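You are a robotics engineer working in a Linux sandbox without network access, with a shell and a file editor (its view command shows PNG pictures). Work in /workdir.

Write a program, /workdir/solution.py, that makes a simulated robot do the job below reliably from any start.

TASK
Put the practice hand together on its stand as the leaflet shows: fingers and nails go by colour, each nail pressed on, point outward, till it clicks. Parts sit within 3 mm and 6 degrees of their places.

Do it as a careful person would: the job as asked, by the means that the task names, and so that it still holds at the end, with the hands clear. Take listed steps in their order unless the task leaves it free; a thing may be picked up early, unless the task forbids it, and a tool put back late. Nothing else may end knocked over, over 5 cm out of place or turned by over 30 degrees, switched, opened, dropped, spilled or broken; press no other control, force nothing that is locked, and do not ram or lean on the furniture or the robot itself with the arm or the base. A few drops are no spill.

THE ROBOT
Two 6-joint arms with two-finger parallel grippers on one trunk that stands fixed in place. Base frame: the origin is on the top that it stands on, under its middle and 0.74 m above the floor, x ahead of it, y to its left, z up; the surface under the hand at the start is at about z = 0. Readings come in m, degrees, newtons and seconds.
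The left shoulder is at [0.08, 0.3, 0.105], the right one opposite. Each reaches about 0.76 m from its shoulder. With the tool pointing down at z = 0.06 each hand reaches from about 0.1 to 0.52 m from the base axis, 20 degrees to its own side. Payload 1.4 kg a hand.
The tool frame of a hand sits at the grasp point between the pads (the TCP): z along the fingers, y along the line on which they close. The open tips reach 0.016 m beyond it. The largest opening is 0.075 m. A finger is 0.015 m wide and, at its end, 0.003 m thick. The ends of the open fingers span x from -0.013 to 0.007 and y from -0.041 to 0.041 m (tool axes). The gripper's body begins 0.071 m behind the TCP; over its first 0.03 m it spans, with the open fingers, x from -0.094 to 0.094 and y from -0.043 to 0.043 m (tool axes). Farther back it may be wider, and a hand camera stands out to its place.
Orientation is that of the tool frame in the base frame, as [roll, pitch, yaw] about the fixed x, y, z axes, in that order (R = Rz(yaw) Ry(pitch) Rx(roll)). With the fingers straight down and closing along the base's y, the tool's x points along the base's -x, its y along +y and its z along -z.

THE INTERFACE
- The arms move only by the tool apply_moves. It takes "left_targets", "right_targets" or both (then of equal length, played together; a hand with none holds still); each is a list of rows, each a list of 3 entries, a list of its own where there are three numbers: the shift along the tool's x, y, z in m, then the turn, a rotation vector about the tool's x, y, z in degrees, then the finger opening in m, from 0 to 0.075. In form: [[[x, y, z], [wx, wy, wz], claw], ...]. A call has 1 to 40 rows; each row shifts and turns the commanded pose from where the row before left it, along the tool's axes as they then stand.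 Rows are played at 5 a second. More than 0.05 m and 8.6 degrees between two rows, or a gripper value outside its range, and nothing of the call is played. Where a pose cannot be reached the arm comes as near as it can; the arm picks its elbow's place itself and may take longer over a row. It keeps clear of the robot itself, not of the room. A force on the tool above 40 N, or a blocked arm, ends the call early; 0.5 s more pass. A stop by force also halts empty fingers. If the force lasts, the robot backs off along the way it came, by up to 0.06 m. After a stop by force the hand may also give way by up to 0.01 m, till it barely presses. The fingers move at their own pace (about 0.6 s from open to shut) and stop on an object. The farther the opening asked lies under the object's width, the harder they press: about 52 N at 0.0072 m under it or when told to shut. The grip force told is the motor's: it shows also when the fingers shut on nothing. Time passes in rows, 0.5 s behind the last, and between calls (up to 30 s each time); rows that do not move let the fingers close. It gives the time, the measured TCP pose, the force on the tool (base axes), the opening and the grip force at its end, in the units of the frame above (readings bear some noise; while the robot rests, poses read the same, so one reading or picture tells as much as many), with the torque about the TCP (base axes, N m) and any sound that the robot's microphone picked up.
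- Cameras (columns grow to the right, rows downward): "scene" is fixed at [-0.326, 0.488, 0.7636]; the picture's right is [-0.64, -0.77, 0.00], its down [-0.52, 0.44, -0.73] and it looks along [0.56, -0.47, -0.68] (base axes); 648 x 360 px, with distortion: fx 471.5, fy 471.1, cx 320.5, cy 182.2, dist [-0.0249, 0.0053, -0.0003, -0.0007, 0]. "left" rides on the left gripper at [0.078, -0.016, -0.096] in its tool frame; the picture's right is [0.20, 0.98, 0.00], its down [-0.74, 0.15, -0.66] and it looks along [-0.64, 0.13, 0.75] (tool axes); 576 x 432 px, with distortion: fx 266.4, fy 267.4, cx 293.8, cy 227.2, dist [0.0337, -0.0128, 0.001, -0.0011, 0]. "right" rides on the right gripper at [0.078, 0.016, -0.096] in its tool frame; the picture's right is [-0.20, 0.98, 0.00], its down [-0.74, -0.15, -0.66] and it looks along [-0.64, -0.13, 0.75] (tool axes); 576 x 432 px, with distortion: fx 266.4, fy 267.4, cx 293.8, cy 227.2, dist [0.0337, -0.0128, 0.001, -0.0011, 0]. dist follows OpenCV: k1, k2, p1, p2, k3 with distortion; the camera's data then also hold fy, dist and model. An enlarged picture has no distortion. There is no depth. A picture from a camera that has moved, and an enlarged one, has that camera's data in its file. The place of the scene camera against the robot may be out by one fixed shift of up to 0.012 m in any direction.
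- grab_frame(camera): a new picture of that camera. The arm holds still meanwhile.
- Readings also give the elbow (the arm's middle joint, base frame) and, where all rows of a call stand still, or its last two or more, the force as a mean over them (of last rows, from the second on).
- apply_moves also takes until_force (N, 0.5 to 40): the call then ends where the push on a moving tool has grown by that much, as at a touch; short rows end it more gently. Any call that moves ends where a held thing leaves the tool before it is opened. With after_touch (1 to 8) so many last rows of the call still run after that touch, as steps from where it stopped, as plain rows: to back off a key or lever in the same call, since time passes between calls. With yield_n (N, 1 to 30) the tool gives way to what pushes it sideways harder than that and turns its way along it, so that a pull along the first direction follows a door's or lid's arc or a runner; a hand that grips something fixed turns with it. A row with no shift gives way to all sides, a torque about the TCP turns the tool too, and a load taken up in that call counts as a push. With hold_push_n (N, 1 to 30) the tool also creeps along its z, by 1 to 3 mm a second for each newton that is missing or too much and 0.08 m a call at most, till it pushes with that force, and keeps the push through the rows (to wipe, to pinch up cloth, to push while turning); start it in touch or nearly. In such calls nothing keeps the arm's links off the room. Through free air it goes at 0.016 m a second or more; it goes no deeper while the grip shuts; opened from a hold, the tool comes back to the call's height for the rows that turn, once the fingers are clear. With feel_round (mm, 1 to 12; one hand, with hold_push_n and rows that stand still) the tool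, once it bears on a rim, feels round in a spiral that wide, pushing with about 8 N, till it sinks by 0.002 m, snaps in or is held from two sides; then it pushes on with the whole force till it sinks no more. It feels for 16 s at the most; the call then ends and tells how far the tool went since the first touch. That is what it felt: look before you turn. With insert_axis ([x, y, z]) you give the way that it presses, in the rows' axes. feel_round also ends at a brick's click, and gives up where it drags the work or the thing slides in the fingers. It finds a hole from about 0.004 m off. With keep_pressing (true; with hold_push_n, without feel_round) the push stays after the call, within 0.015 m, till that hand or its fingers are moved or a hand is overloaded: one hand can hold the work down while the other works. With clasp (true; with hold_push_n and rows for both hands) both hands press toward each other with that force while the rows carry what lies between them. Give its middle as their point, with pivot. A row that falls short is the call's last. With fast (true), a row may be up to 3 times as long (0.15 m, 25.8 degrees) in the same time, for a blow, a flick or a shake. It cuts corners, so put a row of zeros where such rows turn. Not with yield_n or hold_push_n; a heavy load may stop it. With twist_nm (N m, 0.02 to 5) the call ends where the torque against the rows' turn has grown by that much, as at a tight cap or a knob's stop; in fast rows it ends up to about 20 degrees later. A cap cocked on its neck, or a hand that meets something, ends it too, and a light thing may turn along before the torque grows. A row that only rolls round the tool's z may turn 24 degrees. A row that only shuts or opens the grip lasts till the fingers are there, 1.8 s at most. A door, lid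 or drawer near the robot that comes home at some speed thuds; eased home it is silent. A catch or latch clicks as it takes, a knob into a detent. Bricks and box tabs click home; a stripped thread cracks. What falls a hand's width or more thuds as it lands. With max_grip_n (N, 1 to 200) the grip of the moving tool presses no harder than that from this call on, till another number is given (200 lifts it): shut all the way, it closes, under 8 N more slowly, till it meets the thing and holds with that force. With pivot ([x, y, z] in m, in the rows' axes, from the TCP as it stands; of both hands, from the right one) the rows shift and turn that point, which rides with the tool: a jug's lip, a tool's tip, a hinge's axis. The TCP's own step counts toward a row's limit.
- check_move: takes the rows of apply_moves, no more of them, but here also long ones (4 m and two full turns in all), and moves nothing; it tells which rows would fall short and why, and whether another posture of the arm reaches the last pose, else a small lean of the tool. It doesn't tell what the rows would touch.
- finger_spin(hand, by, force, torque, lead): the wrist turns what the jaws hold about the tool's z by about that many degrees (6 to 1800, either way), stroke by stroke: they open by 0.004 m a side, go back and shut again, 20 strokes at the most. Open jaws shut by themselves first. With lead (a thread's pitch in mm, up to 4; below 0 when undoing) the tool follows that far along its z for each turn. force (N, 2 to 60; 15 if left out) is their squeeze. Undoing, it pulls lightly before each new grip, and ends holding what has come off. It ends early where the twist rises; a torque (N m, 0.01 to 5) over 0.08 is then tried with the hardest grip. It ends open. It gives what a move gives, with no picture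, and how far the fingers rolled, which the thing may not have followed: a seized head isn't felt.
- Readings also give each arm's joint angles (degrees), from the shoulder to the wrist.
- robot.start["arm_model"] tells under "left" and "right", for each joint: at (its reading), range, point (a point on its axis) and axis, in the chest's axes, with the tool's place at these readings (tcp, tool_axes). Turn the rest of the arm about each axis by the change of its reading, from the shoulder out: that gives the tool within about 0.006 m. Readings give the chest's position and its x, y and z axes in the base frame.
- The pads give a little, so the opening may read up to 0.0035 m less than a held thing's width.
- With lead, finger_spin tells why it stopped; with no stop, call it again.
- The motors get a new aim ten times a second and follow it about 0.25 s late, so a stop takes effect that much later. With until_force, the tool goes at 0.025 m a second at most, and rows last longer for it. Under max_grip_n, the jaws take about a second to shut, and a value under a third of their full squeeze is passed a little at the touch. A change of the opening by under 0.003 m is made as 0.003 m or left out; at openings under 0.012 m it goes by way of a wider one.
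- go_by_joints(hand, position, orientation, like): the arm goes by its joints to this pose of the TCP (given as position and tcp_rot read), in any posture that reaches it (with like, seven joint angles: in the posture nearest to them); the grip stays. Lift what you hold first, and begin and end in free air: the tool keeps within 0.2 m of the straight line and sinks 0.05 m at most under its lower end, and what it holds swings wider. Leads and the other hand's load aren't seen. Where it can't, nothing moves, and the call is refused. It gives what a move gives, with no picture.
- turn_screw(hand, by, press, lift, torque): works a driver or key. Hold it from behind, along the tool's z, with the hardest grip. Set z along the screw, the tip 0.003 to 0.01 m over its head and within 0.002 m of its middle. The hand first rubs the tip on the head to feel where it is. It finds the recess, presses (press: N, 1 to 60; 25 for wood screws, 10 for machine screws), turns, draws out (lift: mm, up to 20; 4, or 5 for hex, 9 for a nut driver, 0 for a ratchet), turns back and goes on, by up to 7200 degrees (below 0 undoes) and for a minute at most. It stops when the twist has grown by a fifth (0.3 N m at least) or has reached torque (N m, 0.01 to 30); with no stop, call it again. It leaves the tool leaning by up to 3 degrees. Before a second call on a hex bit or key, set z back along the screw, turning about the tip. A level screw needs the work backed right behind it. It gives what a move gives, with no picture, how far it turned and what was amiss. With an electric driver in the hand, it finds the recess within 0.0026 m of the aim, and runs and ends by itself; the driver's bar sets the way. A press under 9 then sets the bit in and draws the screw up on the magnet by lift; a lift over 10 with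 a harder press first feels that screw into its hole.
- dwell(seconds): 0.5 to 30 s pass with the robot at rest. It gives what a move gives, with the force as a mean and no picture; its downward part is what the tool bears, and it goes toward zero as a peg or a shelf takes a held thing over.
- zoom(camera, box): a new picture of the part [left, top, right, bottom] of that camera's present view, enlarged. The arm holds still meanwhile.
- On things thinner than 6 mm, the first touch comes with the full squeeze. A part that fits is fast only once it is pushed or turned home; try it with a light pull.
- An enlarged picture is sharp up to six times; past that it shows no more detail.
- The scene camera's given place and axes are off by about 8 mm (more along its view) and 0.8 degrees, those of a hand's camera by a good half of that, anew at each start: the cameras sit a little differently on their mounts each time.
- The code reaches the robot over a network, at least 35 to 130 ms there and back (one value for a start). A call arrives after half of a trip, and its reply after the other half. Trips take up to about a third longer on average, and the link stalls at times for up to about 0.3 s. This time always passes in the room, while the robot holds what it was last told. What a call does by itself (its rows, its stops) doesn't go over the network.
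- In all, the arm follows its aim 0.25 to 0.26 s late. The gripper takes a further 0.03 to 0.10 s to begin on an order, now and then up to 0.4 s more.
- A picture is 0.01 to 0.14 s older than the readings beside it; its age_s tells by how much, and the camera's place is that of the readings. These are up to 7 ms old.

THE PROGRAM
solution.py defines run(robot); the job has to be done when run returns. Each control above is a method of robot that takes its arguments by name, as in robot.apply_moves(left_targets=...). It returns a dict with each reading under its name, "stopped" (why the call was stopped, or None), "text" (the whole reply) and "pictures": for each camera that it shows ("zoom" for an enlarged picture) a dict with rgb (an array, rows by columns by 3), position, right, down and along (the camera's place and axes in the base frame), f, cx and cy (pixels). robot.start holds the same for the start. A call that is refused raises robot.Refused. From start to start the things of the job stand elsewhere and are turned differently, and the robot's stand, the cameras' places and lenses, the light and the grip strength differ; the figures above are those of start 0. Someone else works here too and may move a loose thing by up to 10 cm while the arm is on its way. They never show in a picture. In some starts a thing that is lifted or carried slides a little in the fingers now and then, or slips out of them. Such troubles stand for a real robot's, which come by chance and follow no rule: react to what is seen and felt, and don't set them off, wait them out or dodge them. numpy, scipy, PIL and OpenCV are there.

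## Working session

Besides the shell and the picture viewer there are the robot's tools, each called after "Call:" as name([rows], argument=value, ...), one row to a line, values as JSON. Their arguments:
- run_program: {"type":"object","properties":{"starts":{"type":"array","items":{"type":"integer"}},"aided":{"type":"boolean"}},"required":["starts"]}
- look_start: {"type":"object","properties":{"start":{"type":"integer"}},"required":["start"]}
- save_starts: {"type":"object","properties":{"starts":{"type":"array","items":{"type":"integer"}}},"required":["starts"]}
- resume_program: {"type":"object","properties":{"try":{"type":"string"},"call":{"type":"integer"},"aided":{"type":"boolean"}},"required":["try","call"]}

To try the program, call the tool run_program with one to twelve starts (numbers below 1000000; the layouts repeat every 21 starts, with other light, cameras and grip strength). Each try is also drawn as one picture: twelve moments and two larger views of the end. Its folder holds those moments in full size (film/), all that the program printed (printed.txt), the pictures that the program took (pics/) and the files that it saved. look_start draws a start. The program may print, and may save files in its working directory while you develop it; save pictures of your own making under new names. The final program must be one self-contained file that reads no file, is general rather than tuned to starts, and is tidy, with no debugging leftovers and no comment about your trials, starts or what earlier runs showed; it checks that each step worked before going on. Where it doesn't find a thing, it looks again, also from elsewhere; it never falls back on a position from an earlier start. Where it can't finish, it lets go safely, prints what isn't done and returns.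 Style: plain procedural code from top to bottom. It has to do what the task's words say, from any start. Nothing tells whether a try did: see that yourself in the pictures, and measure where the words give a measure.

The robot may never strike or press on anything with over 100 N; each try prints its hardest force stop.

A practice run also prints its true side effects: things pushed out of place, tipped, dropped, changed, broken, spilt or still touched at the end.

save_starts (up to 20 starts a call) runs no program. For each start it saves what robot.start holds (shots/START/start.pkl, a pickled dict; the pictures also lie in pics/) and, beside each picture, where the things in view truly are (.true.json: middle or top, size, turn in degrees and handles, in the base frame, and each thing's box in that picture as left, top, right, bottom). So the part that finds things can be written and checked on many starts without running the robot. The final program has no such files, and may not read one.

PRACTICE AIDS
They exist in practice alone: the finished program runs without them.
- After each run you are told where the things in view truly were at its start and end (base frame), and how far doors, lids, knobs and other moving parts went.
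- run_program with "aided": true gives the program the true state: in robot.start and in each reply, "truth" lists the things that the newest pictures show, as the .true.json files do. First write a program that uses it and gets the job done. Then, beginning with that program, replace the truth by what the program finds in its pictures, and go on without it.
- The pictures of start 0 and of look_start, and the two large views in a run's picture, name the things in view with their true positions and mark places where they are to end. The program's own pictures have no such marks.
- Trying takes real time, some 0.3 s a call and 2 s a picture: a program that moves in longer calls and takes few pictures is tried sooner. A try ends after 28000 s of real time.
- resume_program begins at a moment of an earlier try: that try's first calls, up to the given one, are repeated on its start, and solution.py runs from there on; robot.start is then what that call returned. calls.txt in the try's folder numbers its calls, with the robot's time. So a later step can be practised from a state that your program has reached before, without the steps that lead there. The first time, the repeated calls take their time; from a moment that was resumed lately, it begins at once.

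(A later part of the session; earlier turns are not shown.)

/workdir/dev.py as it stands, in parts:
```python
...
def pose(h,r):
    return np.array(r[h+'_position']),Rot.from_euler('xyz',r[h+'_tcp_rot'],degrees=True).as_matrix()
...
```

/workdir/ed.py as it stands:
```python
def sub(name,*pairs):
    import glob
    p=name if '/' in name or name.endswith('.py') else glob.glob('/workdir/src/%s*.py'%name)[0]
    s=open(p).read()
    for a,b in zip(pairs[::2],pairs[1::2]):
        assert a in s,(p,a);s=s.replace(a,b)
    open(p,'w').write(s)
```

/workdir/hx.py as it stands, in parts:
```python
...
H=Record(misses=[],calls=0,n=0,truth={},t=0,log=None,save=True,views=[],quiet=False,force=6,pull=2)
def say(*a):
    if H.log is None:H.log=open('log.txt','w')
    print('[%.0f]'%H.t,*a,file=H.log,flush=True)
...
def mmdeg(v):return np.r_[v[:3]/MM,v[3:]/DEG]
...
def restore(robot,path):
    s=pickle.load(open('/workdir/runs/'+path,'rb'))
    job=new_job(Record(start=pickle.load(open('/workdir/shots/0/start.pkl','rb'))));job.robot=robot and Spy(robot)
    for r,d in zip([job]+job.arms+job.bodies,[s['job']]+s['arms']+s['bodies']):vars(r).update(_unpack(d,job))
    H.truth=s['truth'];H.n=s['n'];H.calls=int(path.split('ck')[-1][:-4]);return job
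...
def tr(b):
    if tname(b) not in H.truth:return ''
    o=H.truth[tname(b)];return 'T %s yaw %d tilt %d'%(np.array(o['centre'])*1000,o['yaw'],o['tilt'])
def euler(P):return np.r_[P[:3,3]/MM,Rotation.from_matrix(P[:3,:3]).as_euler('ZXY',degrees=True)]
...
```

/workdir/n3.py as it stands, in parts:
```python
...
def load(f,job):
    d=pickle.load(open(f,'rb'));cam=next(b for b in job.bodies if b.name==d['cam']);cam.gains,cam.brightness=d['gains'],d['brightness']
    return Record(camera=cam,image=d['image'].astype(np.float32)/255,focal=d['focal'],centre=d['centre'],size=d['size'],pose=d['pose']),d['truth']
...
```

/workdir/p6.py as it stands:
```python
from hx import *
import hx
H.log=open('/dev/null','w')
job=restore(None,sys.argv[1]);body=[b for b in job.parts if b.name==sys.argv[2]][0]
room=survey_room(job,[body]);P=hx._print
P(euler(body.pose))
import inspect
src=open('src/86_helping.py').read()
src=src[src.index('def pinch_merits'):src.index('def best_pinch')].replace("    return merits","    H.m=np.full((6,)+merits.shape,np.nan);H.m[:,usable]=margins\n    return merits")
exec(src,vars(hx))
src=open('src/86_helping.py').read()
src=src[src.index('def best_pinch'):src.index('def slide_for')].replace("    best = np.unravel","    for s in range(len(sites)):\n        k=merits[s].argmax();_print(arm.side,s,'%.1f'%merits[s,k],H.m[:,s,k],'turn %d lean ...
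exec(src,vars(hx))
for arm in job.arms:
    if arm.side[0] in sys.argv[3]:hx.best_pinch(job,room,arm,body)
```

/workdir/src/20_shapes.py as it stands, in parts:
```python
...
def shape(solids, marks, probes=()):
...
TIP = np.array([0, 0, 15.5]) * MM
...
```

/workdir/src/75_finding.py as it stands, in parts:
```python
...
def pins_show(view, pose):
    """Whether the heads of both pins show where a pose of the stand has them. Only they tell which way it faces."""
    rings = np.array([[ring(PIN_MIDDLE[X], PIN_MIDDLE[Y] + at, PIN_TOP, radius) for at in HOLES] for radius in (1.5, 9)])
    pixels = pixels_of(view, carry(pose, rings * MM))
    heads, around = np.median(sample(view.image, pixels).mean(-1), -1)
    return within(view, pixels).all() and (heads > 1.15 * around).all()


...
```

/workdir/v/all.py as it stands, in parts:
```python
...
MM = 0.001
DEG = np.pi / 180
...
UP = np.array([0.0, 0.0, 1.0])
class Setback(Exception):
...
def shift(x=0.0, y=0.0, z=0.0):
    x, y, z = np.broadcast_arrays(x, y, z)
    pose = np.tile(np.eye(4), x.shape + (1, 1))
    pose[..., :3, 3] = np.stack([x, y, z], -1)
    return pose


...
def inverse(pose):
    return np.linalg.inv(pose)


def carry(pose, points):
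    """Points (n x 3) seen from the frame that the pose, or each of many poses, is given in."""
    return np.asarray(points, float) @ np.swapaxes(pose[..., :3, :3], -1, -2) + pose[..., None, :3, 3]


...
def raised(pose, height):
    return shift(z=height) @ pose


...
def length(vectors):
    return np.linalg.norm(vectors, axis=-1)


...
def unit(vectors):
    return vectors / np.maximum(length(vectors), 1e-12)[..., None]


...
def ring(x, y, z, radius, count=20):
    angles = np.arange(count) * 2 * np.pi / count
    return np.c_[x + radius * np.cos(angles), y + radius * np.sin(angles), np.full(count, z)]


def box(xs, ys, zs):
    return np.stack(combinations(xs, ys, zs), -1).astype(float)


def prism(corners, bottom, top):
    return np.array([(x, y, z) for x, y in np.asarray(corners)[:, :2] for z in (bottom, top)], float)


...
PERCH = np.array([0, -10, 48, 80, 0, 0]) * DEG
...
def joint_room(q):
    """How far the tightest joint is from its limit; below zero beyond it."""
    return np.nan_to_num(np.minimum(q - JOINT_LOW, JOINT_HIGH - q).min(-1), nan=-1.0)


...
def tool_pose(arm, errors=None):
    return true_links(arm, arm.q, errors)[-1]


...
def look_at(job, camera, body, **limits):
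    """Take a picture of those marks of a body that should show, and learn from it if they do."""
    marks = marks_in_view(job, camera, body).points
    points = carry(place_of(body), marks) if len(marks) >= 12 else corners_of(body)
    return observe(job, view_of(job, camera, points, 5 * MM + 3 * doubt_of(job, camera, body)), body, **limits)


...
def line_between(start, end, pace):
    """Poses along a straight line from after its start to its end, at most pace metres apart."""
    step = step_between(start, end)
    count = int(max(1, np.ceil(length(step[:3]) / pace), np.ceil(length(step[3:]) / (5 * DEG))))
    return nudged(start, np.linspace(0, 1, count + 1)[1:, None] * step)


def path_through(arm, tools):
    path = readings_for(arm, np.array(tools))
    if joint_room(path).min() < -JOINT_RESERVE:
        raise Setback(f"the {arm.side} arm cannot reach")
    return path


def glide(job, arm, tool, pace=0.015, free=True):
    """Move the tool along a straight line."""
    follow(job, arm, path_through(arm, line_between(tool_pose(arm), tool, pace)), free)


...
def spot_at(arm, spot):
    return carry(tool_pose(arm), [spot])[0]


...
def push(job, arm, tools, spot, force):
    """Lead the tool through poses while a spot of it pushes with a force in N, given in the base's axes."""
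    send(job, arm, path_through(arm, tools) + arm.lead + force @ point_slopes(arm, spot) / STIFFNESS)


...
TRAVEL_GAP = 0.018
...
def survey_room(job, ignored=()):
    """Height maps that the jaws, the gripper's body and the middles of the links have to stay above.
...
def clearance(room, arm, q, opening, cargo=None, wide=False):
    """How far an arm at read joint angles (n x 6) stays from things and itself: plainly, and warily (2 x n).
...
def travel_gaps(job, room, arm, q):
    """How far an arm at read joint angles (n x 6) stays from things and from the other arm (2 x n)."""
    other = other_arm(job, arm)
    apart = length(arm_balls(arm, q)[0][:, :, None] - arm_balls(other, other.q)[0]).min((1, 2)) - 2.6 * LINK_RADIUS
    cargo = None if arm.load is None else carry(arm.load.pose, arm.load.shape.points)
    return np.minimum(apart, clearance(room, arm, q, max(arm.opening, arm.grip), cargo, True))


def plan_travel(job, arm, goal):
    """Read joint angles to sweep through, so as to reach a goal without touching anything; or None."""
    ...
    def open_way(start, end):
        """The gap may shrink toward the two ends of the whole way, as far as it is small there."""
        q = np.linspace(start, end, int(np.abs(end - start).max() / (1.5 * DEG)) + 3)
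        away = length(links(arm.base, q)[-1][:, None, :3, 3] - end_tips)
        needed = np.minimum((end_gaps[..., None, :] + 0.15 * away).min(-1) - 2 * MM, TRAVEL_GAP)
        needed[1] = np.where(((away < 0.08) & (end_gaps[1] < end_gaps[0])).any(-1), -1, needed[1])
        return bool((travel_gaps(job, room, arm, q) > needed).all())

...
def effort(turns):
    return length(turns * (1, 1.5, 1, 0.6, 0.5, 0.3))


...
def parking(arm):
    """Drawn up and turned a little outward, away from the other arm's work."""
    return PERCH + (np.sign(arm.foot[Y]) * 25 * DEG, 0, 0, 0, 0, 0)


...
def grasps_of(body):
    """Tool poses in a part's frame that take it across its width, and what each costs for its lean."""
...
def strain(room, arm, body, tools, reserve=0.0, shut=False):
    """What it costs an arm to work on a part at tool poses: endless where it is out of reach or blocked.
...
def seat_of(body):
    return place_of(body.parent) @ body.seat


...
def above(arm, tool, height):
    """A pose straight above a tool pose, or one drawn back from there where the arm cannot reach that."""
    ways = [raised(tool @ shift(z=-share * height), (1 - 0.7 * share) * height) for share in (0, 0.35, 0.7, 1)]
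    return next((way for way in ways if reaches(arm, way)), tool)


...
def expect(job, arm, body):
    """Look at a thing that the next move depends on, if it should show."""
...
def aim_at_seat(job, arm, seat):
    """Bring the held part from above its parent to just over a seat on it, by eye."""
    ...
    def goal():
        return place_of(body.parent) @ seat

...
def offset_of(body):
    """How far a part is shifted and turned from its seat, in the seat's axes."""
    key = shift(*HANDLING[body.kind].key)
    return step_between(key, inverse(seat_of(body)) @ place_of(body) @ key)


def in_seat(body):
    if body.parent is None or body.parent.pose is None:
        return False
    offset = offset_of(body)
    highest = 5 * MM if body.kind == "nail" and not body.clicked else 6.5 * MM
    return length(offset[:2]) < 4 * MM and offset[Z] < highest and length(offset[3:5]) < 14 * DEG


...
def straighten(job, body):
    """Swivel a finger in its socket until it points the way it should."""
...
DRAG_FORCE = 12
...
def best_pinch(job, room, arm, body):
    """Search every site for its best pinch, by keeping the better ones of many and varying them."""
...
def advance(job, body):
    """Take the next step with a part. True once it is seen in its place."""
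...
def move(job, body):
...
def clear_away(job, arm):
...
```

```bash
cd /workdir && cat > k5.py <<'E'
from hx import *
import hx
H.log=open('/dev/null','w');P=hx._print
good,bad=pickle.load(open('v/keep.pkl','rb'));P(good.shape,bad.shape)
job=restore(None,'049_start492/ck327.pkl');arm=job.arms[0]
arm.errors[:]=0;job.known[:]=True
def test(name,post):
    feet = [prism(ring(60, y, 0, 45), 0, 110) for y in (-300, 300)]
    job.trunk.shape=shape(post,[])
    room=survey_room(job,job.things)
    for wide in (False,True):
        g=clearance(room,arm,good,.03,wide=wide);b=clearance(room,arm,bad,.03,wide=wide)
        P(name,wide,'bad passed %.3f wary %.3f'%((b[0]>0).mean(),(b[1]>0).mean()),'good refused %.3f wary %.3f'%((g[0]<0).mean(),(g[1]<0).mean()))
test('old',[prism(ring(0,0,0,50),0,900)])
test('none',[prism(ring(0,0,0,5),0,9)])
for r0,r1 in((35,35),(45,35),(50,30),(55,30),(60,30),(45,45)):
    test('slant %d %d'%(r0,r1),[np.vstack([ring(10,0,0,r0),ring(-215,0,900,r1)])])
for rf,h in((60,50),(60,80)):
    test('foot %d %d'%(rf,h),[np.vstack([ring(10,0,0,40),ring(-215,0,900,35)]),prism(ring(5,0,0,rf),0,h)])
E
python3 k5.py
```

```text
(3336, 6) (363, 6)
old False bad passed 0.091 wary 0.008 good refused 0.446 wary 0.654
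old True bad passed 0.083 wary 0.003 good refused 0.448 wary 0.658
none False bad passed 1.000 wary 1.000 good refused 0.005 wary 0.005
none True bad passed 1.000 wary 1.000 good refused 0.005 wary 0.005
slant 35 35 False bad passed 0.171 wary 0.036 good refused 0.449 wary 0.643
slant 35 35 True bad passed 0.168 wary 0.014 good refused 0.450 wary 0.650
slant 45 35 False bad passed 0.080 wary 0.019 good refused 0.514 wary 0.680
slant 45 35 True bad passed 0.077 wary 0.006 good refused 0.515 wary 0.690
slant 50 30 False bad passed 0.063 wary 0.017 good refused 0.556 wary 0.694
slant 50 30 True bad passed 0.039 wary 0.003 good refused 0.558 wary 0.705
slant 55 30 False bad passed 0.044 wary 0.011 good refused 0.586 wary 0.710
slant 55 30 True bad passed 0.022 wary 0.003 good refused 0.590 wary 0.721
slant 60 30 False bad passed 0.019 wary 0.006 good refused 0.609 wary 0.720
slant 60 30 True bad passed 0.014 wary 0.003 good refused 0.614 wary 0.729
slant 45 45 False bad passed 0.069 wary 0.017 good refused 0.559 wary 0.694
slant 45 45 True bad passed 0.063 wary 0.006 good refused 0.560 wary 0.703
foot 60 50 False bad passed 0.102 wary 0.022 good refused 0.478 wary 0.665
foot 60 50 True bad passed 0.072 wary 0.003 good refused 0.481 wary 0.681
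foot 60 80 False bad passed 0.033 wary 0.014 good refused 0.499 wary 0.673
foot 60 80 True bad passed 0.014 wary 0.003 good refused 0.516 wary 0.701
```

```bash
cd /workdir && cat > k6.py <<'E'
from hx import *
import hx
H.log=open('/dev/null','w');P=hx._print
good,bad=pickle.load(open('v/keep.pkl','rb'))
job=restore(None,'049_start492/ck327.pkl');arm=job.arms[0]
err=arm.errors.copy();job.known[:]=True
body=job.fingers[2];P(euler(body.pose))
feet = [prism(ring(60, y, 0, 45), 0, 110) for y in (-300, 300)]
plates = [box((20, 100), (y - 102, y + 102), (0, 20)) for y in (-300, 300)]
grasps=grasps_of(body)
def test(name,post):
    arm.errors=0*err
    job.trunk.shape=shape(post,[])
    room=survey_room(job,job.things)
    g=clearance(room,arm,good,.03);b=clearance(room,arm,bad,.03)
    arm.errors=err
    job.trunk.shape=shape(post+feet+plates,[])
    room=survey_room(job,[body])
    c=np.array([strain(room,a,body,body.pose@grasps.tools)+grasps.costs for a in job.arms])
    s=' | '.join('%s %.1f %s'%('LR'[k//c.shape[1]],c.ravel()[k],euler(grasps.tools[k%c.shape[1]])[3:].round()) for k in np.argsort(c.ravel())[:3])
    P(name,'bad passed %.3f'%((b[0]>0).mean()),'good refused %.3f'%((g[0]<0).mean()),np.isfinite(c).sum(1),s)
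test('old',[prism(ring(0,0,0,50),0,900)])
for x0,sl,r0,r1,rf,h in((10,.25,40,35,60,80),(10,.25,40,40,60,80),(0,.25,40,35,60,80),(5,.25,42,35,58,100),(0,.2,42,35,58,100),(0,.2,40,35,55,120),(0,.25,45,35,60,70),(5,.3,45,35,60,80)):
    test(str((x0,sl,r0,r1,rf,h)),[np.vstack([ring(x0,0,0,r0),ring(x0-sl*900,0,900,r1)]),prism(ring(0,0,0,rf),0,h)])
E
python3 k6.py
```

```text
[-54.7  87.3   2.4 -40.2  -0.5   3.7]
old bad passed 0.091 good refused 0.446 [17  3] L 1.2 [ -90.    8. -171.] | L 1.2 [ -90.    8. -162.] | L 1.3 [ -90.    8. -153.]
(10, 0.25, 40, 35, 60, 80) bad passed 0.036 good refused 0.490 [1 0] L 4.1 [-90.  32. 180.] | R inf [  90.   16. -153.] | R inf [  90.   24. -153.]
(10, 0.25, 40, 40, 60, 80) bad passed 0.030 good refused 0.499 [1 0] L 4.1 [-90.  32. 180.] | R inf [  90.   16. -153.] | R inf [  90.   24. -153.]
(0, 0.25, 40, 35, 60, 80) bad passed 0.107 good refused 0.458 [1 0] L 4.1 [-90.  32. 180.] | R inf [  90.   16. -153.] | R inf [  90.   24. -153.]
(5, 0.25, 42, 35, 58, 100) bad passed 0.036 good refused 0.497 [1 0] L 4.1 [-90.  32. 180.] | R inf [  90.   16. -153.] | R inf [  90.   24. -153.]
(0, 0.2, 42, 35, 58, 100) bad passed 0.028 good refused 0.512 [1 0] L 4.1 [-90.  32. 180.] | R inf [  90.   16. -153.] | R inf [  90.   24. -153.]
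(0, 0.2, 40, 35, 55, 120) bad passed 0.022 good refused 0.524 [1 0] L 4.1 [-90.  32. 180.] | R inf [  90.   16. -153.] | R inf [  90.   24. -153.]
(0, 0.25, 45, 35, 60, 70) bad passed 0.110 good refused 0.498 [0 0] L inf [-90. -32. 144.] | L inf [-90. -24. 144.] | L inf [-90. -16. 144.]
(5, 0.3, 45, 35, 60, 80) bad passed 0.105 good refused 0.498 [0 0] L inf [-90. -32. 144.] | L inf [-90. -24. 144.] | L inf [-90. -16. 144.]
```

View /workdir/start0/pics/000_scene.png

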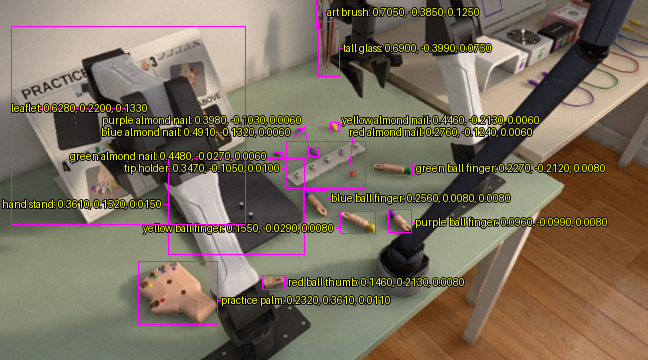

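```bash
cd /workdir && python3 - <<'E'
from ed import sub
sub('20','''    """The robot's post, and the foot and plate of each arm."""
    post = [prism(ring(0, 0, 0, 50), 0, 900)]
''','''    """The robot's post, which leans back from its foot, and the foot and plate of each arm."""
    post = [prism(ring(0, 0, 0, 60), 0, 80), np.vstack([ring(10, 0, 0, 40), ring(-215, 0, 900, 35)])]
''')
E
python3 p6.py 049_start492/ck327.pkl "green finger" lr
```

```text
[-54.7  87.3   2.4 -40.2  -0.5   3.7]
left 0 -1.3 [ 1.5 10.3 -0.9  2.1  4.9  0.1] turn -33 lean 3 tilt 0 open 27
left 1 0.9 [3.3 5.1 2.3 2.8 7.1 1.7] turn -6 lean 16 tilt -4 open 25
left 2 -2.6 [ 0.  -2.1  1.6  1.9  0.6 -1.3] turn -45 lean -15 tilt -82 open 30
left 3 -6.8 [ 0.3 -6.3 -0.4 -2.5 -5.7  0.3] turn 23 lean -21 tilt -137 open 32
left 4 -0.8 [ 1.3  6.3 -0.3  3.6  7.7  0.3] turn -31 lean 6 tilt -1 open 27
left 5 1.2 [4.7 4.7 2.5 3.  8.4 2. ] turn -6 lean 13 tilt 0 open 28
left 6 -2.4 [ 1.7 -1.8  1.8  1.8  0.2 -1.3] turn -45 lean -15 tilt -76 open 30
left 7 -3.5 [ 2.4 -2.7  0.1  3.7 -2.7  0.2] turn 24 lean -21 tilt -132 open 25
right 0 -0.7 [20.4  3.2 -0.1  1.4  4.4  0.6] turn -29 lean 0 tilt -4 open 34
right 1 0.0 [2.5 7.6 1.2 1.7 7.2 1. ] turn -25 lean 0 tilt -29 open 27
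right 2 -13.9 [ 11.5 -13.9   1.8  -0.2  -0.2  -1.1] turn 45 lean 0 tilt 121 open 30
right 3 -13.1 [  0.3 -13.1  -3.    3.7  -1.   -1.1] turn -6 lean -45 tilt -160 open 33
right 4 -0.2 [23.8  4.5  0.4  3.3  8.2  0.7] turn -27 lean 1 tilt -8 open 33
right 5 -0.4 [ 2.5  3.  -0.   3.3  9.1  1.1] turn -23 lean -4 tilt -20 open 32
right 6 -6.0 [21.9 -5.9 -3.8 -0.1  1.3 -1.2] turn 14 lean 45 tilt 128 open 29
right 7 -21.1 [  0.4 -21.1  -1.4  -1.6   1.4  -1.1] turn -2 lean -45 tilt -151 open 30
```

```bash
cd /workdir && cat > p8.py <<'E'
from hx import *
import hx
H.log=open('/dev/null','w');P=hx._print
job=restore(None,'049_start492/ck327.pkl');body=job.fingers[2]
P([ (a.q/DEG) for a in job.arms])
room=survey_room(job,[body])
for arm in job.arms:
    for a in job.arms:a.q=parking(a)
    best=best_pinch(job,room,arm,body);arm.grip=best.opening
    low=above(arm,body.pose@best.grasp,.03);goal=path_through(arm,[above(arm,low,.025)])[0]
    P(arm.side,best.merit,goal/DEG,travel_gaps(job,survey_room(job),arm,goal[None])*1000)
    for k in range(4):
        t=time.time();s=plan_travel(job,arm,goal);P('%.1f'%(time.time()-t),None if s is None else [(x/DEG).round() for x in s])
E
python3 p8.py
```

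```text
[array([24.5, -9.9, 47. , 80.7, -0.7, -0.1]), array([-25.3, -10.5,  48.3,  80. ,  -0.1,   0. ])]
left 1.2410657319520733 [-125.5  -12.9  127.6   61.2   -8.1   13.8] [[  13.7]
 [-403.9]]
3.8 None
2.9 None
3.3 None
3.0 None
right 0.03288812504585503 [  94.9   37.3   69.8   81.2  -33.3 -111.5] [[   6.7]
 [-260.6]]
2.5 [array([ 89.,  13.,  69.,  73., -12., -82.]), array([  95.,   37.,   70.,   81.,  -33., -112.])]
2.7 None
2.8 None
2.7 None
```

```bash
cd /workdir && python3 - <<'E'
from ed import sub
sub('70','''        needed = np.minimum((end_gaps[..., None, :] + 0.15 * away).min(-1) - 2 * MM, TRAVEL_GAP)
        needed[1] = np.where(((away < 0.08) & (end_gaps[1] < end_gaps[0])).any(-1), -1, needed[1])
        return bool((travel_gaps(job, room, arm, q) > needed).all())
''','''        gaps = np.array([np.where(away < 0.08, end_gaps[0], np.maximum(end_gaps[0], 0)),
                         np.where((away < 0.08) & (end_gaps[1] < end_gaps[0]), -1, end_gaps[1])])
        needed = np.minimum((gaps + 0.15 * away).min(-1) - 2 * MM, TRAVEL_GAP)
        return bool((travel_gaps(job, room, arm, q) > needed).all())
''','''    count = 1000
    stops = arm.q + job.random.choice([0, 0, 0.25, 0.5, 0.75, 1, 1], (count, 1)) * (goal - arm.q)
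    stops += job.random.uniform(0, 1, (count, 1)) ** 2 * (0, 1, 1, 1, 0, 0) * (PERCH - stops)
    stops += job.random.normal(0, 12 * DEG, (count, 6)) * job.random.uniform(0, 1.5, (count, 1))
    stops = stops[(joint_room(stops) > 0) & (travel_gaps(job, room, arm, stops)[0] > TRAVEL_GAP)]
    trees = [[[end]] for end in ends]
    for stop in stops[np.argsort(effort(stops - arm.q) + effort(stops - goal))[:400]]:
''','''    count = 2000
    swings, postures = job.random.choice([0, 0, 0.25, 0.5, 0.75, 1, 1], (2, count, 1))
    stops = arm.q + np.hstack([swings] + 5 * [postures]) * (goal - arm.q)
    stops += job.random.uniform(0, 1, (count, 1)) ** 3 * (0, 1, 1, 1, 0, 0) * (PERCH - stops)
    stops += job.random.normal(0, 12 * DEG, (count, 6)) * job.random.uniform(0, 1.5, (count, 1))
    stops = stops[(joint_room(stops) > 0) & (travel_gaps(job, room, arm, stops)[0] > TRAVEL_GAP)]
    trees = [[[end]] for end in ends]
    for stop in stops[np.argsort(effort(stops - arm.q) + effort(stops - goal))[:700]]:
''','''    if open_way(*ends):
''','''    say('END GAP', arm.side, end_gaps[0] * 1000) if end_gaps[0].min() < -0.004 else None
    if open_way(*ends):
''')
E
python3 p8.py; cat release.py
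```

```text
[array([24.5, -9.9, 47. , 80.7, -0.7, -0.1]), array([-25.3, -10.5,  48.3,  80. ,  -0.1,   0. ])]
left 1.2410657319520733 [-125.5  -12.9  127.6   61.2   -8.1   13.8] [[  13.7]
 [-403.9]]
7.2 None
6.8 [array([-82., -17.,  56.,  77.,   3.,   1.]), array([-127.,  -19.,  101.,   78.,   -5.,   -4.]), array([-132.,  -16.,  120.,   62.,   -5.,   23.]), array([-127.,  -13.,  124.,   65.,   -7.,   15.]), array([-125.,  -13.,  128.,   61.,   -8.,   14.])]
4.7 [array([-20.,  -8.,  39.,  77.,   3.,  -1.]), array([-123.,  -21.,  113.,   77.,  -10.,   16.]), array([-121.,  -22.,  123.,   68.,  -12.,   27.]), array([-127.,  -15.,  119.,   70.,   -8.,   13.]), array([-128.,  -15.,  125.,   61.,   -3.,   17.]), array([-125.,  -13.,  128.,   61.,   -8.,   14.])]
7.0 None
right 0.03654634417026058 [  94.9   37.2   69.8   81.1  -33.3 -111. ] [[   6.9]
 [-267.8]]
1.8 [array([ 94.,  25.,  64.,  81., -25., -83.]), array([  95.,   37.,   70.,   81.,  -33., -111.])]
1.7 [array([ 95.,  26.,  64.,  81., -25., -84.]), array([  95.,   37.,   70.,   81.,  -33., -111.])]
1.9 [array([ 89.,  20.,  67.,  81., -26., -84.]), array([  95.,   37.,   70.,   81.,  -33., -111.])]
2.0 [array([ 95.,  24.,  65.,  79., -24., -84.]), array([  95.,   37.,   70.,   81.,  -33., -111.])]
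import glob,re,sys,subprocess
s=''.join(open(f).read() for f in sorted(glob.glob('/workdir/src/*.py'))).rstrip()+'\n'
s='\n'.join(l for l in s.split('\n') if not re.match(r'\s*(say\(|show\(|H\.|checkpoint\()',l))
s=s.replace('except job.robot.Refused as refusal:','except job.robot.Refused:')
assert not re.search(r'\b(say|show|tr|toff|euler|mmdeg|checkpoint)\(',s), re.findall(r'.*\b(?:say|show|tr|toff|euler|mmdeg|checkpoint)\(.*',s)
compile(s,'x','exec')
open('/workdir/solution.py','w').write(s)
print(len(s.split('\n')),'lines',len(s),'bytes')
```

```bash
cd /workdir && python3 - <<'E'
from ed import sub
sub('75','''def examine(job, body):
''','''def credible(job, view, body, pose):
    """Whether more than its outline speaks for a pose: a stand's pins have to show, and a finger in its socket is upright."""
    if body is job.stand:
        return job.palm.seated or pins_show(view, pose)
    if body.kind == "finger" and job.palm.pose is not None and pose[Z, Z] < 0.8:
        return length((carry(pose, [(0, 0, 8 * MM)])[0] - seat_of(body)[:3, 3])[:2]) > 0.015
    return True


def examine(job, body):
''','''            told = [each for each in guesses if body is not job.stand or job.palm.seated or pins_show(view, each.pose)]
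''','''            for each in guesses:
                each.score -= 0.1 * (each.pose[Z, Z] < 0.8)
            told = [each for each in guesses if credible(job, view, body, each.pose)]
''','''    """See a thing from near, searching for it if it is not where it was."""
    if body.likeness and examine(job, body):
        return
    if body.seated:
        body.parent.seen = False
''','''    """See a thing from near, searching for it if it is not where it was. It may have been moved with what it sat on."""
    seated = body.seated
    if body.likeness and examine(job, body) and body.seated >= seated:
        return
    if seated:
        body.seated, body.parent.seen = True, False
''')
sub('40','''seated=False, clicked=False, parent=None,''','''seated=False, clicked=False, nudges=0, parent=None,''')
sub('85','''def set_in(job, arm, seat):
''','''def caught(body):
    """Whether a finger's ball is so deep in its socket that lifting it could take the palm along."""
    offset = offset_of(body)
    return body.kind == "finger" and length(offset[:2]) < 9 * MM and offset[Z] < 8 * MM and length(offset[3:5]) < 25 * DEG


def set_in(job, arm, seat):
''','''    """Swivel a finger in its socket until it points the way it should."""
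''','''    """Swivel a finger in its socket until it lies and points the way it should."""
    body.nudges += 1
''')
sub('95','''    offset = offset_of(body)
    body.seated = in_seat(body) and not body.hand
    say('advance', body.name, mmdeg(offset), 'seated', body.seated, 'clicked', body.clicked, tr(body))
    if not body.seated:
        move(job, body)
    elif body.kind == "nail":
        (merge_nail if body.clicked else press_home)(job, body)
    elif offset[Z] > 3 * MM:
        move(job, body)
    elif body.kind == "finger" and abs(offset[5]) > 2 * DEG:
        straighten(job, body)
    else:
        return True
    return False
''','''    offset, was_seated, body.seated = offset_of(body), body.seated, in_seat(body) and not body.hand
    say('advance', body.name, mmdeg(offset), 'seated', body.seated, 'clicked', body.clicked, tr(body))
    if was_seated and not body.seated:
        body.seated, body.seen, body.parent.seen = True, False, False
    elif body.parent is not job.stand and not body.parent.seated:
        clear_away(job, body.hand) if body.hand else advance(job, body.parent)
    elif body.seated and body.kind == "nail":
        (merge_nail if body.clicked else press_home)(job, body)
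    elif body.seated and offset[Z] < 3 * MM and (body is job.palm or abs(offset[5]) < (2 + body.nudges / 2) * DEG):
        return True
    elif not body.hand and caught(body) and (body.seated or body.nudges < 3):
        straighten(job, body)
    else:
        move(job, body)
    return False
''','JOB_TIME = 2400','JOB_TIME = 3600')
E
grep -n "nudges\|\.seated" src/*.py | cut -c1-190
```

```text
src/10_geometry.py:71:    """The six-vector that nudges start into end."""
src/40_filter.py:16:                  seated=False, clicked=False, nudges=0, parent=None, seat=None, slots=claim_slots(job, np.zeros(6)))
src/75_finding.py:38:    if body.seated:
src/75_finding.py:52:    if body is job.stand and job.palm.seated:
src/75_finding.py:181:            if not body.seen and (not body.seated or body is job.palm):
src/75_finding.py:226:        return job.palm.seated or pins_show(view, pose)
src/75_finding.py:243:        if not view.shows and (is_nail or not body.seated):
src/75_finding.py:268:            body.seen, body.likeness, body.seated = True, 1.0, in_seat(body)
src/75_finding.py:278:    for other in job.things if body.parent and not body.seated else ():
src/75_finding.py:308:    seated = body.seated
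src/75_finding.py:309:    if body.likeness and examine(job, body) and body.seated >= seated:
src/75_finding.py:312:        body.seated, body.parent.seen = True, False
src/75_finding.py:316:    body.likeness, body.seated = 0.0, False
src/80_planning.py:103:    return [body] + [each for part in job.things if part.parent is body and part.seated for each in family_of(job, part)]
src/85_handling.py:62:    arm.width, arm.misses, body.seated, body.clicked = arm.opening, 0, False, False
src/85_handling.py:119:        body.seated = in_seat(body)
src/85_handling.py:279:    body.nudges += 1
src/95_run.py:16:    offset, was_seated, body.seated = offset_of(body), body.seated, in_seat(body) and not body.hand
src/95_run.py:17:    say('advance', body.name, mmdeg(offset), 'seated', body.seated, 'clicked', body.clicked, tr(body))
src/95_run.py:18:    if was_seated and not body.seated:
src/95_run.py:19:        body.seated, body.seen, body.parent.seen = True, False, False
src/95_run.py:20:    elif body.parent is not job.stand and not body.parent.seated:
src/95_run.py:22:    elif body.seated and body.kind == "nail":
src/95_run.py:24:    elif body.seated and offset[Z] < 3 * MM and (body is job.palm or abs(offset[5]) < (2 + body.nudges / 2) * DEG):
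src/95_run.py:26:    elif not body.hand and caught(body) and (body.seated or body.nudges < 3):
```

```bash
cd /workdir && sed -n '/^def observe/,$p' src/50_seeing.py; sed -n 500,548p runs/049_start482/log.txt | cut -c1-170
```

```text
def observe(job, view, body, least_match=0.55):
    """Look for a body in a view where it is expected; if it is there, learn from it."""
    view.pose = place_of(view.camera)
    expected, _, prior = sighting(job, view.camera, body)
    fit = fit_outline(job, view, body, expected, prior)
    if fit is None or fit.match < least_match or fit.surprise > 10 * fit.match:
        return False
    if fit.surprise > 4:
        loosen(job, body, (fit.surprise - 4) * (spread(1, 1, 1, 1, 1, 1) if body.hand else spread(1.5, 1.5, 0, 0, 0, 0.7)))
    learn(job, view.camera, body, fit.seen, tempered(fit))
    view.pose = place_of(view.camera)
    return True


def corners_of(body):
    return carry(place_of(body), body.shape.corners)


def doubt_of(job, camera, body):
    """How far off a body may be from where a camera expects it, in m."""
    return np.sqrt(np.trace(sighting(job, camera, body)[2][:2, :2]))


def marks_in_view(job, camera, body):
    view = Record(**{**vars(camera), "pose": place_of(camera)})
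    return outline(job, view, body, inverse(view.pose) @ place_of(body))


def look_at(job, camera, body, **limits):
    """Take a picture of those marks of a body that should show, and learn from it if they do."""
    marks = marks_in_view(job, camera, body).points
    points = carry(place_of(body), marks) if len(marks) >= 12 else corners_of(body)
    return observe(job, view_of(job, camera, points, 5 * MM + 3 * doubt_of(job, camera, body)), body, **limits)


def calibrate_camera(job, arm):
    """Find where a hand's camera sits, from how its own jaws look at three openings."""
    window = np.array([0.26, 0.28, 0.76, 0.78]) * np.tile(arm.camera.size, 2)
    for opening in (0.02, 0.045, WIDE_OPEN):
        set_opening(job, arm, opening)
        view = take_view(job, arm.camera, window)
        expected, _, prior = sighting(job, arm.camera, arm.jaws)
        line = outline(job, view, arm.jaws, expected)
        span = np.linspace(-1, 1, 25) * np.clip(3 * np.sqrt(np.trace(prior[:3, :3]) / 3), 1.5 * MM, 16 * MM)
        trials = shift(*combinations(span, span, span)) @ expected
        image = cv2.GaussianBlur(np.sqrt(view.image.mean(2)), (0, 0), 2.5)
        pixels = project(view, carry(trials, line.points))
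        steps = np.abs(sample(image, pixels + 4 * line.normals) - sample(image, pixels - 4 * line.normals))
        fit = fit_outline(job, view, arm.jaws, expected, prior, trials[np.minimum(steps, 0.15).sum(1).argmax()])
        if fit and fit.match > 0.6 and fit.surprise < 6:
            learn(job, arm.camera, arm.jaws, fit.seen, fit.information)

[1105] fit 212 right purple nail m0.78 n31 s0.2 [-0.   0.  -0.   0.1 -0.2  0. ]
[1105] fit 213 right purple finger m0.36 n20 s1.2 [-0.6  0.7  0.2  0.1  0.1  0.4]
[1112] fit 214 right purple finger m0.12 n4 s2.0 [ 0.6  1.   0.2  0.1 -0.  -1.1]
[1119] before [-3.2  1.1  5.8 -0.1  1.5  0.4] TRUE off [  0.5   0.8   6.8 -11. ] tilt 1
[1120] fit 215 right purple nail m0.75 n30 s0.2 [ 0.1 -0.   0.1  0.1 -0.2  0. ]
[1120] fit 216 right purple finger m0.35 n15 s1.7 [-1.  -0.   0.2  0.2  0.2  0.8]
[1123] fit 217 right purple finger m0.14 n4 s2.2 [ 0.7  1.2  0.2  0.1 -0.  -1.2]
[1132] before [ 0.3 -0.9  5.5 -0.3  0.4  0.3] TRUE off [ 0.3 -1.   6.8 -9. ] tilt 1
[1133]  force 3 [-1.9 -2.  -0.5]
[1134]  force 6 [-2.7 -2.9 -0.6]
[1135]  force 10 [-2.8 -3.2 -1.1]
[1136]  force 14 [-3.  -3.3 -1.7]
[1137]  force 18 [-3.  -3.7 -2.5]
[1138]  force 22 [-2.7 -3.7 -2.7]
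[1140] pressed 0 -0.8 False [-3.9 -2.1  5.1 -0.5  1.3  0.4] TRUE off [  0.4  -0.5   6.8 -11. ] tilt 0
[1140] SETBACK the purple nail did not go in
[1142] advance purple nail [ 7.7 -0.1 29.9 -0.1 -2.9  0.6] seated False clicked False T [274.  69.  52.] yaw 58 tilt 4
[1142] deliver [  1.1  -1.2  14.2  89.1   4.6 178.1] seat 1.4 rest 2.0 [155. -41. -24.   0.]
[1149] fit 218 right purple nail m0.82 n33 s0.5 [ 0.1 -0.   0.1 -0.4 -0.3 -0.1]
[1158] fit 219 right purple nail m0.94 n68 s1.1 [1.1 0.6 0.1 0.4 0.5 0.5]
[1158] review purple nail [-154.2   48.4  -12.5  -14.1   29.1 -129.1] TRUE off [-141.1   60.8  -17.1 -138.4] tilt 24
[1158] advance purple nail [-154.    48.1  -14.2  -13.7   28.6 -129.2] seated False clicked False T [157. -42.   6.] yaw -75 tilt 24
[1158] pick left [ -0.   -2.1  15.9 -90.    0.  171. ] cost 0.5
[1173] fit 220 left purple nail m0.94 n68 s1.1 [ 0.8 -0.6 -0.3 -0.2 -0.2 -0.2]
[1174] fit 221 left purple nail m0.93 n67 s1.0 [ 0.4 -0.5  0.  -0.2 -0.  -0.2]
[1184] shut 13.899999999999999 T [157. -41.   6.] yaw -75 tilt 24
[1185] fit 222 left purple nail m0.90 n43 s0.6 [ 0.4 -0.   0.6 -0.1 -0.2 -1.2]
[1185] deliver [ -0.1  -2.3  15.3 -88.9   0.1 170.8] seat 0.1 rest 2.0 [143. -69. -24.   0.]
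[1185] peek purple nail 0.64 best 0 0.64
[1193] fit 223 left purple finger m0.50 n33 s1.5 [1.5 0.  0.5 0.2 0.3 0.8]
[1193] fit 224 left purple finger m0.76 n50 s3.7 [3.2 5.5 0.7 1.1 1.1 7.1]
[1196] fit 225 left purple nail m0.78 n39 s0.8 [-0.7  0.3  0.5 -0.3  0.5  0. ]
[1196] fit 226 left purple finger m0.81 n43 s2.2 [-0.5  0.6  0.5  0.3  1.3  1.1]
[1198] fit 227 left purple finger m0.88 n28 s1.4 [-0.1  0.6  0.1  0.1  0.3  0.3]
[1201] before [ 0.2  0.1  4.8  0.3 -0.2 -0.2] TRUE off [-0.1 -0.1  7.9  1. ] tilt 3
[1202]  force 3 [-0.  0. -0.]
[1203]  force 6 [-0.3  0.6 -3.4]
[1204]  force 10 [-0.6 -1.6 -5.2]
[1205]  force 14 [-1.4 -2.2 -6.8]
[1206]  force 18 [-1.2 -2.1 -8.6]
[1207]  force 22 [-1.2 -2.3 -8.9]
[1209] pressed 0 0 False [-2.  -0.  -2.2  0.2  0.2  0.1] TRUE off [-0.6 -0.5  2.8 -0. ] tilt 3
[1210]  force 10 [-0.4 -1.1 -1.2]
[1211]  force 20 [-0.3 -1.4 -1.9]
[1212]  force 26 [-1.1 -1.4 -2.8]
[1213]  force 30 [-2.5  0.2 -5.7]
[1214]  force 34 [-2.6  0.3 -6.8]
[1216] harder False [-3.6  0.1 -1.8 -0.4  0.6  0.1] TRUE off [-0.1 -0.5  2.8 -1. ] tilt 3
[1219] fit 228 left purple nail m0.93 n67 s3.0 [ 0.9  2.   4.4  3.   3.3 -0.6]
```

```bash
cd /workdir && python3 - <<'E'
from ed import sub
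sub('85','''def aim_at_seat(job, arm, seat):
    """Bring the held part from above its parent to just over a seat on it, by eye."""''','''def aim_at_seat(job, arm, seat, retry):
    """Bring the held part from above its parent to just over a seat on it, by eye. A miss may have moved the parent."""''',
'''    look_at(job, arm.camera, body.parent)
    glide(job, arm, raised(goal() @ inverse(body.pose), handling.hover + MM), 0.006)''','''    if retry:
        expect(job, arm, body.parent)
    else:
        look_at(job, arm.camera, body.parent)
    glide(job, arm, raised(goal() @ inverse(body.pose), handling.hover + MM), 0.006)''',
'''    for across, along in ((0, 0), (0, -1.8), (0, 1.8), (1.8, 0), (-1.8, 0), (0, -3.6)):
        key = aim_at_seat(job, arm, seat @ shift(across * MM, (along - inward) * MM))''','''    for retry, (across, along) in enumerate(((0, 0), (0, -1.8), (0, 1.8), (1.8, 0), (-1.8, 0), (0, -3.6))):
        key = aim_at_seat(job, arm, seat @ shift(across * MM, (along - inward) * MM), retry)''',
'''    for across, along in ((0, 0), (0, 0), (0.7, 0), (-0.7, 0), (0, 0.8), (0, -0.8)):
        key = aim_at_seat(job, arm, shift(across * MM, along * MM) @ seat)''','''    for retry, (across, along) in enumerate(((0, 0), (0, 0), (0.7, 0), (-0.7, 0), (0, 0.8), (0, -0.8))):
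        key = aim_at_seat(job, arm, shift(across * MM, along * MM) @ seat, retry)''')
sub('86','if best.merit < -1:','if best.merit < -2.5:','((0, -2.5, 1), across, 15.3, 15)','((0, -2.5, 1), across, 15.3, 25)',
'''    start, palm.seen, job.stand.seen = tool_pose(arm), False, False
    push(job, arm, [start] * 2, TIP, -DRAG_FORCE * UP)
    say('pressed', tr(palm), spot_at(arm, TIP) * 1000)
    push(job, arm, line_between(start, shift(*slide) @ start, 0.005), TIP, -DRAG_FORCE * UP)
    say('dragged', tr(palm), spot_at(arm, TIP) * 1000)
''','''    start, palm.seen, job.stand.seen = tool_pose(arm), False, False
    end, way = shift(*slide) @ start, unit(slide)
    for pull in (0, 2):
        push(job, arm, [start] * 2, TIP, pull * way - DRAG_FORCE * UP)
    say('pressed', tr(palm), spot_at(arm, TIP) * 1000)
    push(job, arm, line_between(start, end, 0.005), TIP, 3 * way - DRAG_FORCE * UP)
    say('dragged', tr(palm), spot_at(arm, TIP) * 1000)
    for pull in np.arange(4, 10):
        if (end - tool_pose(arm))[:3, 3] @ way > 8 * MM:
            push(job, arm, [end] * 2, TIP, pull * way - DRAG_FORCE * UP)
            say('pulled', pull, tr(palm), spot_at(arm, TIP) * 1000)
''')
E
ls runs/049_start490/*.pkl; grep -n "drag\|pinch\|advance\|SETBACK\|pressed" runs/049_start490/log.txt | cut -c1-200 | head -40; cat sol_dev.py sol_palm.py
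```

```text
runs/049_start490/ck437.pkl
runs/049_start490/ck89.pkl
83:[166] advance palm [ 161.    38.3  -12.3   -0.1    0.2 -161.5] seated False clicked False T [720. -30.  11.] yaw -162 tilt 0
84:[166] pinch right merit 0.1 opening 11 [  46.    51.3   20.2   66.1   22.5 -148.1] [[41.  47.  13.3]]
85:[166] drag right [ -10.5 -119.5    0. ] [ 10.3 -16.7  32.7 121.3  44.2 144. ] T [720. -30.  11.] yaw -162 tilt 0
89:[188] pressed T [720. -30.  11.] yaw -162 tilt 0 [718.6 -25.9  14.6]
90:[194] dragged T [708. -62.  10.] yaw -161 tilt 0 [ 699.2 -112.9   12.8]
104:[240] advance palm [ 149.9    3.2  -12.1   -0.2    0.1 -160.7] seated False clicked False T [708. -62.  11.] yaw -161 tilt 0
105:[240] pinch right merit 0.1 opening 22 [  30.3   60.8   17.6   56.3   18.6 -151.4] [[25.2 57.6 10.2]]
106:[240] drag right [ -0. -80.   0.] [  9.   20.2  33.8 114.   38.3 146.1] T [708. -62.  11.] yaw -161 tilt 0
110:[269] pressed T [708. -62.  11.] yaw -161 tilt 0 [718.4 -94.8  15.6]
111:[273] dragged T [705. -75.  11.] yaw -163 tilt 0 [ 708.3 -117.3   13.9]
119:[291] advance palm [ 144.3   -9.2  -12.1   -0.     0.1 -163.8] seated False clicked False T [705. -76.  11.] yaw -164 tilt 0
120:[291] pinch right merit 0.3 opening 22 [  29.9   60.8   20.6   60.2   18.1 -157. ] [[25.3 58.  12.7]]
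123:[307] SETBACK the palm is not where it was
127:[312] advance palm [ 153.5  -12.   -12.     0.1    0.1 -163.8] seated False clicked False T [705. -76.  11.] yaw -164 tilt 0
128:[312] pinch right merit 0.1 opening 11 [  45.3   49.8   17.7   66.3   19.4 -160.5] [[41.  47.1  9.6]]
129:[312] drag right [ -5.2 -59.8   0. ] [  9.   18.2  33.8 101.6  38.3 146. ] T [705. -76.  11.] yaw -164 tilt 0
132:[330] pressed T [705. -76.  11.] yaw -164 tilt 0 [ 716.5 -111.3   15.6]
133:[334] dragged T [705. -77.  11.] yaw -164 tilt 0 [ 711.3 -118.5   12.7]
139:[346] advance palm [ 140.4  -10.5  -12.2   -0.1    0.  -163.2] seated False clicked False T [705. -77.  11.] yaw -164 tilt 0
140:[346] pinch right merit 0.1 opening 22 [  29.8   59.5   20.7   60.6   20.7 -160.9] [[25.1 57.4 12.6]]
144:[362] SETBACK the right arm cannot reach
145:[364] advance palm [ 155.6  -14.9  -10.9    1.7    0.6 -163.6] seated False clicked False T [705. -77.  11.] yaw -164 tilt 0
146:[364] pinch right merit 0.0 opening 12 [ 45.4  44.   25.3  94.8  27.3 150.5] [[41.1 47.4 17.5]]
147:[364] drag right [ -5.2 -59.8   0. ] [  9.9 -19.8  33.2 105.7  41.3 143.8] T [705. -77.  11.] yaw -164 tilt 0
151:[385] pressed T [705. -77.  11.] yaw -164 tilt 0 [699.3 -71.5  12.9]
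152:[388] dragged T [704. -77.  11.] yaw -164 tilt 0 [692.6 -79.5   9.5]
160:[407] advance palm [ 144.3  -12.3  -12.3   -0.3    0.1 -164.2] seated False clicked False T [704. -77.  11.] yaw -164 tilt 0
161:[407] pinch right merit 0.3 opening 22 [  29.8   60.4   20.7   59.8   18.4 -158.7] [[25.2 57.8 12.7]]
164:[421] SETBACK the palm is not where it was
168:[425] advance palm [ 146.1  -12.3  -12.2   -0.2    0.1 -164.2] seated False clicked False T [704. -77.  11.] yaw -164 tilt 0
169:[425] pinch right merit 0.2 opening 22 [  29.9   60.9   19.3   58.9   17.1 -157.3] [[25.4 58.2 11.3]]
172:[432] SETBACK the palm is not where it was
176:[441] advance palm [ 145.9  -13.5  -12.3   -0.2   -0.  -164.5] seated False clicked False T [704. -77.  11.] yaw -164 tilt 0
177:[441] pinch right merit 0.1 opening 25 [  30.    61.1   23.1   59.3   17.3 -156.5] [[25.4 58.3 15.2]]
180:[455] SETBACK the right arm cannot reach
181:[457] advance palm [ 164.9  -21.2  -10.9    1.4    0.2 -165.1] seated False clicked False T [704. -77.  11.] yaw -164 tilt 0
182:[457] pinch right merit -0.0 opening 12 [ 45.3  43.8  25.2  93.9  27.2 149.5] [[41.1 47.4 17.4]]
183:[457] drag right [-15.5 -58.    0. ] [  9.1  19.   33.8 109.9  37.8 144.2] T [704. -77.  11.] yaw -164 tilt 0
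186:[473] pressed T [704. -77.  11.] yaw -164 tilt 0 [ 712.5 -108.7   13.6]
187:[476] dragged T [702. -84.  11.] yaw -166 tilt 0 [ 699.3 -121.6   11.1]
import sys; sys.path.insert(0,'/workdir')
import hx,traceback
def run(robot):
    try:hx.run(hx.Spy(robot))
    except Exception:hx.say('EXC',traceback.format_exc()[-1200:])
    hx.say('END calls',hx.H.calls,'cpu',hx.time.process_time())
import sys; sys.path.insert(0,'/workdir')
from ex import *
def run(robot):
    job=begin(robot);checkpoint(job)
    do(job,job.parts[:1])
```

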